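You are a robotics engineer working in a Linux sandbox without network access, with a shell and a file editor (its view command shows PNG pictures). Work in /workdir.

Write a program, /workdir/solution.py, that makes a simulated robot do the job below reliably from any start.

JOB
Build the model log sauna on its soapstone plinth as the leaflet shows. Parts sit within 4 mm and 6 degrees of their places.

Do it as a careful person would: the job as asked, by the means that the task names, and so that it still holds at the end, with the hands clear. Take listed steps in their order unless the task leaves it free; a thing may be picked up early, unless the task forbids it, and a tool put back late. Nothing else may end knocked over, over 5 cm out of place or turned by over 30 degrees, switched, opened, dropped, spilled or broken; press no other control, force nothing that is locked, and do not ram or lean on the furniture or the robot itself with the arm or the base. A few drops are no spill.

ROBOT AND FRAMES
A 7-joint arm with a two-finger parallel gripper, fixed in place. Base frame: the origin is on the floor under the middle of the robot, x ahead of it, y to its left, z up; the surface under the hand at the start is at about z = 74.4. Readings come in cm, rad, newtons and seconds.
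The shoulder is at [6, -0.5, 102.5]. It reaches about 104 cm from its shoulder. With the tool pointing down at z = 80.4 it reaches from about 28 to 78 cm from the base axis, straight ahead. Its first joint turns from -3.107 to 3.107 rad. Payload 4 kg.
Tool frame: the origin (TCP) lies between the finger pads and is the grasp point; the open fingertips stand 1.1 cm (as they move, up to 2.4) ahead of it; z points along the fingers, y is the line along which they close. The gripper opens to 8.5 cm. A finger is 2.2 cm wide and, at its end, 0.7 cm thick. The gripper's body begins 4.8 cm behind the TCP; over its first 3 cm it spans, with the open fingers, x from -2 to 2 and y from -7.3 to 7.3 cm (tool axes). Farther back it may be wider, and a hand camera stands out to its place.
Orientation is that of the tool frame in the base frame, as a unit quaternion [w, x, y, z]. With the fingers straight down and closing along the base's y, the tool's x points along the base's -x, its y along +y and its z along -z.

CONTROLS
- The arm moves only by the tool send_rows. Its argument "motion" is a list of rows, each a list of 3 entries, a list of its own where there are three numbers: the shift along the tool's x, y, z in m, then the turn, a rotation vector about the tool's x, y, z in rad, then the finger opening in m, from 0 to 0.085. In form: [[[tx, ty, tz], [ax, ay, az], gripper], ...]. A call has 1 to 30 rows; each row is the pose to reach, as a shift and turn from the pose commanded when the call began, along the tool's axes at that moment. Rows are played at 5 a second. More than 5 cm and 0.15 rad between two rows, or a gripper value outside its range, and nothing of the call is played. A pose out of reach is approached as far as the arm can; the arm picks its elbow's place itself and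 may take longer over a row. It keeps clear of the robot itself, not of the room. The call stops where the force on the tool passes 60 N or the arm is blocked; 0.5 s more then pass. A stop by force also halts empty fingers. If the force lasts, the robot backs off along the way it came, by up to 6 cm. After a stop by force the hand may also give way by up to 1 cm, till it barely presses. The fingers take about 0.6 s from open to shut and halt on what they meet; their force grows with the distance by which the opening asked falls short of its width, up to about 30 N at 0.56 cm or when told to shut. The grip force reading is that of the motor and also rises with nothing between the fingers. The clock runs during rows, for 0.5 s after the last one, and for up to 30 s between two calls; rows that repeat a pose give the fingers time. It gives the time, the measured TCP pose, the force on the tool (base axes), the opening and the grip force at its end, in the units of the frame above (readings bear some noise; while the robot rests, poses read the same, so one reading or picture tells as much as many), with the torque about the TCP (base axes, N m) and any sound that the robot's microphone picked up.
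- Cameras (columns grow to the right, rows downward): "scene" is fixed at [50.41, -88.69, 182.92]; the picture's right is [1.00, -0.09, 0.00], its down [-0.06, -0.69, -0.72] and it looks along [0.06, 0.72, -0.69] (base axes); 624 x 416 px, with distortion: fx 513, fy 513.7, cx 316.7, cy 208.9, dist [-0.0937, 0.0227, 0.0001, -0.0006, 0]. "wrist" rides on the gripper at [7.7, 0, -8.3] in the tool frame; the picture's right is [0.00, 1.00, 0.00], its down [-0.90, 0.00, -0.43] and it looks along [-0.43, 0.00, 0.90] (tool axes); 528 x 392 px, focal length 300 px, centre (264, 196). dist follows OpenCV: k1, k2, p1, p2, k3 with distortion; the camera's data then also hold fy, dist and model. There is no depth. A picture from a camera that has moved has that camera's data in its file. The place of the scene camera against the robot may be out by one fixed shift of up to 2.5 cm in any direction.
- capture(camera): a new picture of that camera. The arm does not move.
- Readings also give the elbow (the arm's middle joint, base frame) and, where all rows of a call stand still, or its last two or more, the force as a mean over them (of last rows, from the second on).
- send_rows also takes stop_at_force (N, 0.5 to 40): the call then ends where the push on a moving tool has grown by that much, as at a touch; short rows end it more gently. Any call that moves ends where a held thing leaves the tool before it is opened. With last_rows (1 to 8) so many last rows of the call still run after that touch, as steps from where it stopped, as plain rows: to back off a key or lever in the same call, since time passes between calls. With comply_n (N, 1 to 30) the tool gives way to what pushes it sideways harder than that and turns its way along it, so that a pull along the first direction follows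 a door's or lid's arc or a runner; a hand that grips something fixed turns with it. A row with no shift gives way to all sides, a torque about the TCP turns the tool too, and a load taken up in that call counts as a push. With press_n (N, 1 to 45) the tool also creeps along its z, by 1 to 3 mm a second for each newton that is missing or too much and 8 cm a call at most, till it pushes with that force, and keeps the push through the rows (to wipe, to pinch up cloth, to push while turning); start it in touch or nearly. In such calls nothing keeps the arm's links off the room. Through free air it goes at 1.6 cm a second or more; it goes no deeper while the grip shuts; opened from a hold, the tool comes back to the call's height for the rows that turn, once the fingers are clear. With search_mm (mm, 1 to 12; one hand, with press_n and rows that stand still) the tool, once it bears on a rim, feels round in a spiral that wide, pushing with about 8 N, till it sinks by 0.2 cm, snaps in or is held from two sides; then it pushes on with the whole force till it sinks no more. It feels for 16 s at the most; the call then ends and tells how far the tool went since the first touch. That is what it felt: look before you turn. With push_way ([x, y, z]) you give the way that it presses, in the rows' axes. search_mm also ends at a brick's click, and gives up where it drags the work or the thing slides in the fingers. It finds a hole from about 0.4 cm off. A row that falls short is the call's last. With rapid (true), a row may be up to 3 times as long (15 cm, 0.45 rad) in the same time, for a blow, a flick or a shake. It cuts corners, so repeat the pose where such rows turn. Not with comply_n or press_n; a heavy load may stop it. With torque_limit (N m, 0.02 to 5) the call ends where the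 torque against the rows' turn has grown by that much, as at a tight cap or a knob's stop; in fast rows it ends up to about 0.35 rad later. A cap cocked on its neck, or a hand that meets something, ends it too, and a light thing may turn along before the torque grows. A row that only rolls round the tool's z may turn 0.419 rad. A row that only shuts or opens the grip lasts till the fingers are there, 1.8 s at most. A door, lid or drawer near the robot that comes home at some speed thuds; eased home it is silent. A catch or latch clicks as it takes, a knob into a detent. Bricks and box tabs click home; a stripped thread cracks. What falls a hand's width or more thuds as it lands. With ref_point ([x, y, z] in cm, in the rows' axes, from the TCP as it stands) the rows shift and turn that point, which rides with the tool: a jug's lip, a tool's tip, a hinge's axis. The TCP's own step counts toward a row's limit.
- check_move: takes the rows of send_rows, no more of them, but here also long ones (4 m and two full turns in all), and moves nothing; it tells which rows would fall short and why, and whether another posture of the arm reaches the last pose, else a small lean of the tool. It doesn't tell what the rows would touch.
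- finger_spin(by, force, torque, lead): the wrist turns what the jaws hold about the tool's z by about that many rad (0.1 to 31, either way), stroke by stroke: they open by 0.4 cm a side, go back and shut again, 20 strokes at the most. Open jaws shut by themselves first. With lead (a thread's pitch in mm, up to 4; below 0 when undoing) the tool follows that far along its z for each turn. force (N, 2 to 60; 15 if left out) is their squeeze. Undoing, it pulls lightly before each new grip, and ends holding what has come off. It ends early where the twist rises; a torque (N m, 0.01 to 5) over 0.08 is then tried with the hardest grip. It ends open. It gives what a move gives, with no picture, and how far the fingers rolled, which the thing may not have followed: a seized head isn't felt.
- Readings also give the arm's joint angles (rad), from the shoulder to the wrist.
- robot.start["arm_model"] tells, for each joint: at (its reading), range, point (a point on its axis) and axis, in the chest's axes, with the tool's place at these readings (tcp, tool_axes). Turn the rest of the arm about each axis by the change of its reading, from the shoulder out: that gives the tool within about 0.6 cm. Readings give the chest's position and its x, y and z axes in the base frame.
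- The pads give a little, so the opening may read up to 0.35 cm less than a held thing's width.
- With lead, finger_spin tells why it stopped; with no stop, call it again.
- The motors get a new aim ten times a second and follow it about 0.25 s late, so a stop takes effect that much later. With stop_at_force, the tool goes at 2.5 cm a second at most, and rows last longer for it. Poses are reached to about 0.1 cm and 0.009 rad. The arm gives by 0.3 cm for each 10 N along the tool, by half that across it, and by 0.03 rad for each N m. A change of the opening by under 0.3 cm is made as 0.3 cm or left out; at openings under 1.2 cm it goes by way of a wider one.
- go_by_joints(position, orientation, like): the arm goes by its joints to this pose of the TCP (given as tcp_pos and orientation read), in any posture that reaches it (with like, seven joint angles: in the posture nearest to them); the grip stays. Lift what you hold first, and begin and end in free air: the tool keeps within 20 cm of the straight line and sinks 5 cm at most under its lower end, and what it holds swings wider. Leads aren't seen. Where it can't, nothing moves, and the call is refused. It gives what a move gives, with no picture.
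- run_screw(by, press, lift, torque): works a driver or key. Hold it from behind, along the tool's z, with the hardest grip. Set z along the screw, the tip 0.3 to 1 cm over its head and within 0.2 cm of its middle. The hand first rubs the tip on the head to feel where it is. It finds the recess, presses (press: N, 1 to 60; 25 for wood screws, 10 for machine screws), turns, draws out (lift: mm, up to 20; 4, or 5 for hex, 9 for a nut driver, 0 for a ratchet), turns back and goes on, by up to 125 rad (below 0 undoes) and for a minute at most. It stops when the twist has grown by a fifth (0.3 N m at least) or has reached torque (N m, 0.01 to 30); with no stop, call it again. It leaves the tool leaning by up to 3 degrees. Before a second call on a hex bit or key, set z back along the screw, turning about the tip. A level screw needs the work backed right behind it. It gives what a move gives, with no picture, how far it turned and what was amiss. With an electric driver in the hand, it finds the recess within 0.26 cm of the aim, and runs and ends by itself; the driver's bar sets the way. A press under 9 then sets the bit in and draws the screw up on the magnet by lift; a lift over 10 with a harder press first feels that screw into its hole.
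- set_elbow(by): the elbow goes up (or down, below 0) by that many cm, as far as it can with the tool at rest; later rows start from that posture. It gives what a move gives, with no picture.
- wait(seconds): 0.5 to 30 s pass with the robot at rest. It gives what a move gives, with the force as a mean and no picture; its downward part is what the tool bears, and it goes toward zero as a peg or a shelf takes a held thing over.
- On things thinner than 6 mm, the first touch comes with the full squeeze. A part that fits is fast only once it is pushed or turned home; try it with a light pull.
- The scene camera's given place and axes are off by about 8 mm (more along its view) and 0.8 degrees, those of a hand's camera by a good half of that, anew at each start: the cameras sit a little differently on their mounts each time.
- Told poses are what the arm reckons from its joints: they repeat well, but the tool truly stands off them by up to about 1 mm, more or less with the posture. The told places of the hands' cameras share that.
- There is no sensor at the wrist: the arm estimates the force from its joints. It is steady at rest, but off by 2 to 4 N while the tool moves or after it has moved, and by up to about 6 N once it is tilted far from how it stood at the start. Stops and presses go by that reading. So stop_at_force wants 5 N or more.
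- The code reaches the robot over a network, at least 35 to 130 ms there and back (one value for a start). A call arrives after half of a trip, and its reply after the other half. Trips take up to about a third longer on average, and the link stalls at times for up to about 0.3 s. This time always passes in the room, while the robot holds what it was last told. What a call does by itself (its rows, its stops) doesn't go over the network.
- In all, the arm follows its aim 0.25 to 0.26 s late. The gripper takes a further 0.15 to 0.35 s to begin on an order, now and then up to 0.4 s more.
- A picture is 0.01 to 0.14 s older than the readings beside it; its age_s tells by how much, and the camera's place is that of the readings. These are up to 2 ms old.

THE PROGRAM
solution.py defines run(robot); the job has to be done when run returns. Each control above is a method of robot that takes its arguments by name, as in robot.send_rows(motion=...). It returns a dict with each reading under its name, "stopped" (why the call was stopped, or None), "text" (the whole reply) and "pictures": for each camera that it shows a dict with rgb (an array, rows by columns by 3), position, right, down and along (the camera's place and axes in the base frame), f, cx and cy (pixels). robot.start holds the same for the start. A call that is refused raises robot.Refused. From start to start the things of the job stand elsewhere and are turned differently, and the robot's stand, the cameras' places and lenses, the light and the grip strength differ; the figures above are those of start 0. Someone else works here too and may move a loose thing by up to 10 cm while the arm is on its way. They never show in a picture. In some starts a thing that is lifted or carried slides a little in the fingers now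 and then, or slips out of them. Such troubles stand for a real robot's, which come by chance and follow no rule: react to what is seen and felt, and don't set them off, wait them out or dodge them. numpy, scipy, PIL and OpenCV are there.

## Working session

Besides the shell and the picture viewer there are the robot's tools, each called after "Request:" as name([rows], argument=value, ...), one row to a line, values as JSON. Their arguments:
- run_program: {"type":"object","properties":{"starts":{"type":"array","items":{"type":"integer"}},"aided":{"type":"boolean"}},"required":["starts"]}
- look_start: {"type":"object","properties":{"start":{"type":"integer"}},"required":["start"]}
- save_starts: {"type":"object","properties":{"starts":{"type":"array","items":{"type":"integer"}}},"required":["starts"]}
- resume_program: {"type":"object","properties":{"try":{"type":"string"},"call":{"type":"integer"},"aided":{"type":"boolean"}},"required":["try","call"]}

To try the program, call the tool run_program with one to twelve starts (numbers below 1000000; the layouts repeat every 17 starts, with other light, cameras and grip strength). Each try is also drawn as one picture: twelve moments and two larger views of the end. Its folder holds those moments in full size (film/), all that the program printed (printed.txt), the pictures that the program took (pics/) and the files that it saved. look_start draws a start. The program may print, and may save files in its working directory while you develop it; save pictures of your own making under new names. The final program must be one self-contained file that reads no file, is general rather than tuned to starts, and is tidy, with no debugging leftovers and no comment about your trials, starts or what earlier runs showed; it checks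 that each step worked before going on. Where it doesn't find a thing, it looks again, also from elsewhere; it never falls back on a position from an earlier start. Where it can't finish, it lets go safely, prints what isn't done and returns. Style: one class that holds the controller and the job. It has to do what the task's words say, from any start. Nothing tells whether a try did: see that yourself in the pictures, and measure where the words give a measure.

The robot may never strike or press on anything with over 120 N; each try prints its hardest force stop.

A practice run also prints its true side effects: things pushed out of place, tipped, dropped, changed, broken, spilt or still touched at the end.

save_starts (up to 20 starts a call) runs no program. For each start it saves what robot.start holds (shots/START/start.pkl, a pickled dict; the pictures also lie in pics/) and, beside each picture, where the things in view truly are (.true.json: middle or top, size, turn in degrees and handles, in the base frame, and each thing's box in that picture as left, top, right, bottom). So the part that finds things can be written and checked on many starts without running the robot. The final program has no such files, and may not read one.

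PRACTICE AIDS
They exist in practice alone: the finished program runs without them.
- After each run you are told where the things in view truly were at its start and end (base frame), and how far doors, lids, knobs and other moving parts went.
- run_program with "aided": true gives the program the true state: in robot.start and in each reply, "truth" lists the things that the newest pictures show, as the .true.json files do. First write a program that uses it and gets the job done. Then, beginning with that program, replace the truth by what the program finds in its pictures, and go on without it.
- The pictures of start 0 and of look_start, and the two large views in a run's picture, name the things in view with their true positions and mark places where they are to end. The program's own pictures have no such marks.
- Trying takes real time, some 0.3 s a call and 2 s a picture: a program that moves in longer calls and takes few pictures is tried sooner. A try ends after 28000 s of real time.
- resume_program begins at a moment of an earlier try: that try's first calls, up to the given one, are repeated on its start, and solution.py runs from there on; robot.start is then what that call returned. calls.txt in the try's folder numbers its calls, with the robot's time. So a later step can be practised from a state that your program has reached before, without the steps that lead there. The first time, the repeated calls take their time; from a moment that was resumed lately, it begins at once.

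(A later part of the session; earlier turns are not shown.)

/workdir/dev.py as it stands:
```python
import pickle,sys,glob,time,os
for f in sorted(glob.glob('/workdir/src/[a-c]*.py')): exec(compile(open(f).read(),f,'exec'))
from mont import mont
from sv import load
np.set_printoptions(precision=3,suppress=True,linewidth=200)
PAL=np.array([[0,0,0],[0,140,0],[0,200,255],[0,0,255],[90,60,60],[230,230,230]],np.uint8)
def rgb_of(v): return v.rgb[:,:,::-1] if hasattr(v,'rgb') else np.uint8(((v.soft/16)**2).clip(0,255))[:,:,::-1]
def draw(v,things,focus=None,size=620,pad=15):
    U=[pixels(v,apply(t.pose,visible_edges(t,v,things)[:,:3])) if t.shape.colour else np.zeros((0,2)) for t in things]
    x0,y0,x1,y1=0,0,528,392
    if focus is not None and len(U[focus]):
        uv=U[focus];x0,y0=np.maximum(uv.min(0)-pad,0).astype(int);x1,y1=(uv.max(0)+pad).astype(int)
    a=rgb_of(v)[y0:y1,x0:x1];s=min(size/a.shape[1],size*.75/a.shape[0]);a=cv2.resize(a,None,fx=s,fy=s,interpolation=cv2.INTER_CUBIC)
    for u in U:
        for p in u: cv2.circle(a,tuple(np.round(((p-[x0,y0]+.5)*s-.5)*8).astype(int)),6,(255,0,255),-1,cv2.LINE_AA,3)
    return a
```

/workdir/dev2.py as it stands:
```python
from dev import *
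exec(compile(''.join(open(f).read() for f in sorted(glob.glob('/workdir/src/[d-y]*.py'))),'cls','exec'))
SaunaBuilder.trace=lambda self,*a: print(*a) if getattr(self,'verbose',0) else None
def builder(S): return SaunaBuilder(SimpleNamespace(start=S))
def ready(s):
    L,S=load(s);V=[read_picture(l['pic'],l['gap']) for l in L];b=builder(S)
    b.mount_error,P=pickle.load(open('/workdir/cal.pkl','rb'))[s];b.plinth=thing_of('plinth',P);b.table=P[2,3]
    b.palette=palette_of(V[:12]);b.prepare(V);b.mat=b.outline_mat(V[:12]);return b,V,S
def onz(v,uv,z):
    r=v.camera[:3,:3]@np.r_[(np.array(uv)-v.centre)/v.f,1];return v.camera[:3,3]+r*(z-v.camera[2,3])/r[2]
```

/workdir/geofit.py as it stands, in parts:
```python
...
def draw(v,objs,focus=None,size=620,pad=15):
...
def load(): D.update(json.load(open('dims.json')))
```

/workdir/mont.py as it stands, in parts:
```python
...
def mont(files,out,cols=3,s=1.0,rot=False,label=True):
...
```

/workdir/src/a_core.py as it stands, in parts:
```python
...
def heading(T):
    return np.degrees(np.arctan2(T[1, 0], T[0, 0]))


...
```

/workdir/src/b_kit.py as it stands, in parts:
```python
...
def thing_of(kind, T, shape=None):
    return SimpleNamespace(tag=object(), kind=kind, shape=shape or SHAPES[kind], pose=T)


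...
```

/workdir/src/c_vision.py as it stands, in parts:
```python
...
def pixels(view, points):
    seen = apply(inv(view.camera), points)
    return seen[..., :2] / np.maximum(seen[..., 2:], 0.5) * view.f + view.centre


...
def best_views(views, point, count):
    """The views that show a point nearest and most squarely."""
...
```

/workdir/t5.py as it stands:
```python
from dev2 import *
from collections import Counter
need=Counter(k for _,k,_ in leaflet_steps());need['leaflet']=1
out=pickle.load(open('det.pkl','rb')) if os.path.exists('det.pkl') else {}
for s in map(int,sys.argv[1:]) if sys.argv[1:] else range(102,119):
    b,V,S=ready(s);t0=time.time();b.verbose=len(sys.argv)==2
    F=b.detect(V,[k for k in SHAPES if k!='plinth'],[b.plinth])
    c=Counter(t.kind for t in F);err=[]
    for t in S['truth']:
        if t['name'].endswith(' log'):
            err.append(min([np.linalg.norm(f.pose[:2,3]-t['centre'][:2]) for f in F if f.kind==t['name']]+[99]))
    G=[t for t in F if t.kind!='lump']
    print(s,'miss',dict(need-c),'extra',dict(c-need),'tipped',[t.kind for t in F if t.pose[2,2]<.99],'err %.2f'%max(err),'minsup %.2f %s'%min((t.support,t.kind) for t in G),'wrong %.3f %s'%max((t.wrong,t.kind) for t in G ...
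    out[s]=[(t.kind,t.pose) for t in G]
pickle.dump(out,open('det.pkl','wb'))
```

```bash
cd /workdir && python3 t5.py 117 | grep -E "gable \[5[0-9]" | head; python3 t5.py 115 | grep -E "(gable|short log) .*0.  ?1.\] " | head -24;  cat > t8.py <<'E'
from dev2 import *
D=pickle.load(open('det.pkl','rb'))
for s in range(102,119):
    L,S=load(s);o=[]
    for t in S['truth']:
        if t['name']=='stub log':
            T=min([T for k,T in D[s] if k=='stub log'],key=lambda T:np.linalg.norm(T[:2,3]-t['centre'][:2]));o.append(round((heading(T)-[v for k,v in t.items() if 'turn' in k or 'yaw' in k][0]+90)%360-90))
    print(s,o,end='; ')
E
python3 t8.py
```

```text
guess gable [51. 13.] [0. 1. 0.] 0 0.14 0.394 -1.2 [ 0. 66. 87.  0. 13.  0.]
guess gable [51. 13.] [0. 1. 0.] 180 0.08 0.566 -0.7 [ 0. 90. 58.  0. 11.  0.]
guess gable [52. 14.] [0. 0. 1.] 0 0.19 0.160 0.2 [ 0. 20. 95.  0.  9.  0.]
guess gable [51. 15.] [ 1.  0. -1.] 0 0.14 0.334 -0.5 [ 0. 35. 63.  0.  7.  0.]
guess gable [51. 15.] [ 1.  0. -1.] 180 0.19 0.275 -0.5 [ 0. 27. 65.  0.  6.  0.]
guess gable [53.  2.] [0. 1. 0.] 0 0.11 0.391 -0.9 [  0.  78. 106.   0.  16.   0.]
guess gable [53.  2.] [0. 1. 0.] 180 0.08 0.480 -0.6 [ 0. 90. 82.  0. 15.  0.]
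guess gable [53.  4.] [ 1.  0. -1.] 0 0.16 0.155 0.2 [ 0. 17. 86.  0.  6.  0.]
guess gable [53.  4.] [ 1.  0. -1.] 180 0.19 0.139 0.3 [ 0. 15. 89.  0.  5.  1.]
guess gable [54.  4.] [0. 0. 1.] 0 0.70 0.070 16.2 [  0.   9. 122.   0.   1.   0.]
guess short log [33. 65.] [0. 0. 1.] 0 0.40 0.000 6.6 [  0.   0. 111.   0.   0.   0.]
guess gable [33. 65.] [0. 0. 1.] 0 0.43 0.088 5.0 [  0.  12. 119.   0.   7.   0.]
guess short log [28. 62.] [0. 0. 1.] 0 0.45 0.000 10.5 [  0.   0. 137.   0.   1.   0.]
guess gable [28. 61.] [0. 0. 1.] 0 0.33 0.166 0.9 [  0.  30. 144.   0.   9.   0.]
guess short log [24. 59.] [0. 0. 1.] 0 0.40 0.000 7.7 [  0.   0. 127.   0.   1.   0.]
guess gable [24. 59.] [0. 0. 1.] 0 0.37 0.140 2.2 [  0.  24. 137.   0.   7.   0.]
guess short log [58. 10.] [0. 0. 1.] 0 0.34 0.000 5.1 [  0.   0. 114.   0.   2.   0.]
guess gable [58. 10.] [0. 0. 1.] 0 0.60 0.000 18.7 [  0.   0. 134.   0.   1.   0.]
guess short log [63. -2.] [0. 0. 1.] 0 0.32 0.002 4.4 [  0.   0. 113.   0.   2.   0.]
guess gable [63. -2.] [0. 0. 1.] 0 0.68 0.000 25.7 [  0.   0. 143.   0.   1.   0.]
guess short log [28. 47.] [0. 0. 1.] 0 0.61 0.000 15.7 [  0.   0. 112.   0.   0.   0.]
guess gable [28. 47.] [0. 0. 1.] 0 0.51 0.074 7.7 [  0.  10. 116.   0.   3.   0.]
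guess gable [25. 37.] [0. 0. 1.] 0 0.50 0.181 0.5 [  0.  24. 100.   0.   3.   5.]
guess short log [25. 37.] [0. 0. 1.] 0 0.70 0.000 18.4 [ 0.  0. 99.  0.  2.  0.]
guess short log [39. 18.] [0. 0. 1.] 0 0.65 0.000 23.3 [  0.   0. 143.   0.   1.   0.]
guess gable [39. 18.] [0. 0. 1.] 0 0.40 0.220 -1.6 [  0.  44. 151.   0.   4.   2.]
guess short log [20. 70.] [0. 0. 1.] 0 0.64 0.000 17.6 [  0.   0. 112.   0.   0.   0.]
guess gable [20. 70.] [0. 0. 1.] 0 0.59 0.128 6.9 [  0.  20. 131.   0.   1.   2.]
guess short log [ 7. 56.] [0. 0. 1.] 0 0.57 0.000 14.4 [  0.   0. 116.   0.   2.   0.]
guess gable [ 7. 56.] [0. 0. 1.] 0 0.31 0.090 2.6 [  0.  13. 120.   0.   6.   1.]
guess short log [41. 71.] [0. 0. 1.] 0 0.53 0.000 6.5 [ 0.  0. 60.  0.  0.  0.]
guess gable [41. 71.] [0. 0. 1.] 0 0.54 0.016 10.0 [ 0.  1. 63.  0.  1.  0.]
guess short log [41. 44.] [0. 0. 1.] 0 0.25 0.288 -1.7 [ 0. 37. 78.  0.  3. 11.]
guess gable [41. 44.] [0. 0. 1.] 0 0.19 0.408 -2.7 [ 0. 68. 78.  0.  6. 14.]
102 [1, 0, 0, 0]; 103 [1, 0, 1, 0]; 104 [0, 0, 0, 0]; 105 [0, 0, -1, 0]; 106 [0, 0, 0, -1]; 107 [0, 0, 0, 0]; 108 [0, 0, 0, 0]; 109 [0, -1, 0, 0]; 110 [0, 0, 0, 0]; 111 [0, 0, 0, 0]; 112 [0, 1, 0, 0]; 113 [1, 0, 0, 0]; 114 [0, 0, 0, 0]; 115 [0, 0, 0, 1]; 116 [0, 0, 0, 0]; 117 [0, 0, 0, 0]; 118 [0, 0, 0, 1]; 
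```

```bash
cd /workdir && cat > t9.py <<'E'
from dev2 import *
D=pickle.load(open('det.pkl','rb'));ims=[]
for s,p in ((115,(41,71)),(117,(52,10))):
    b,V,S=ready(s);F=[thing_of(k,T) for k,T in D[s]]+[b.plinth]
    for v in best_views(V,np.r_[p,b.table+1],3):
        a=draw(v,F,None,600);cv2.circle(a,tuple((pixels(v,np.r_[p,b.table+1])*600/528).astype(int)),5,(255,255,0),1);ims.append(a)
mont(ims,'v/m.png',3)
E
python3 t9.py
```

```text
(no output)
```

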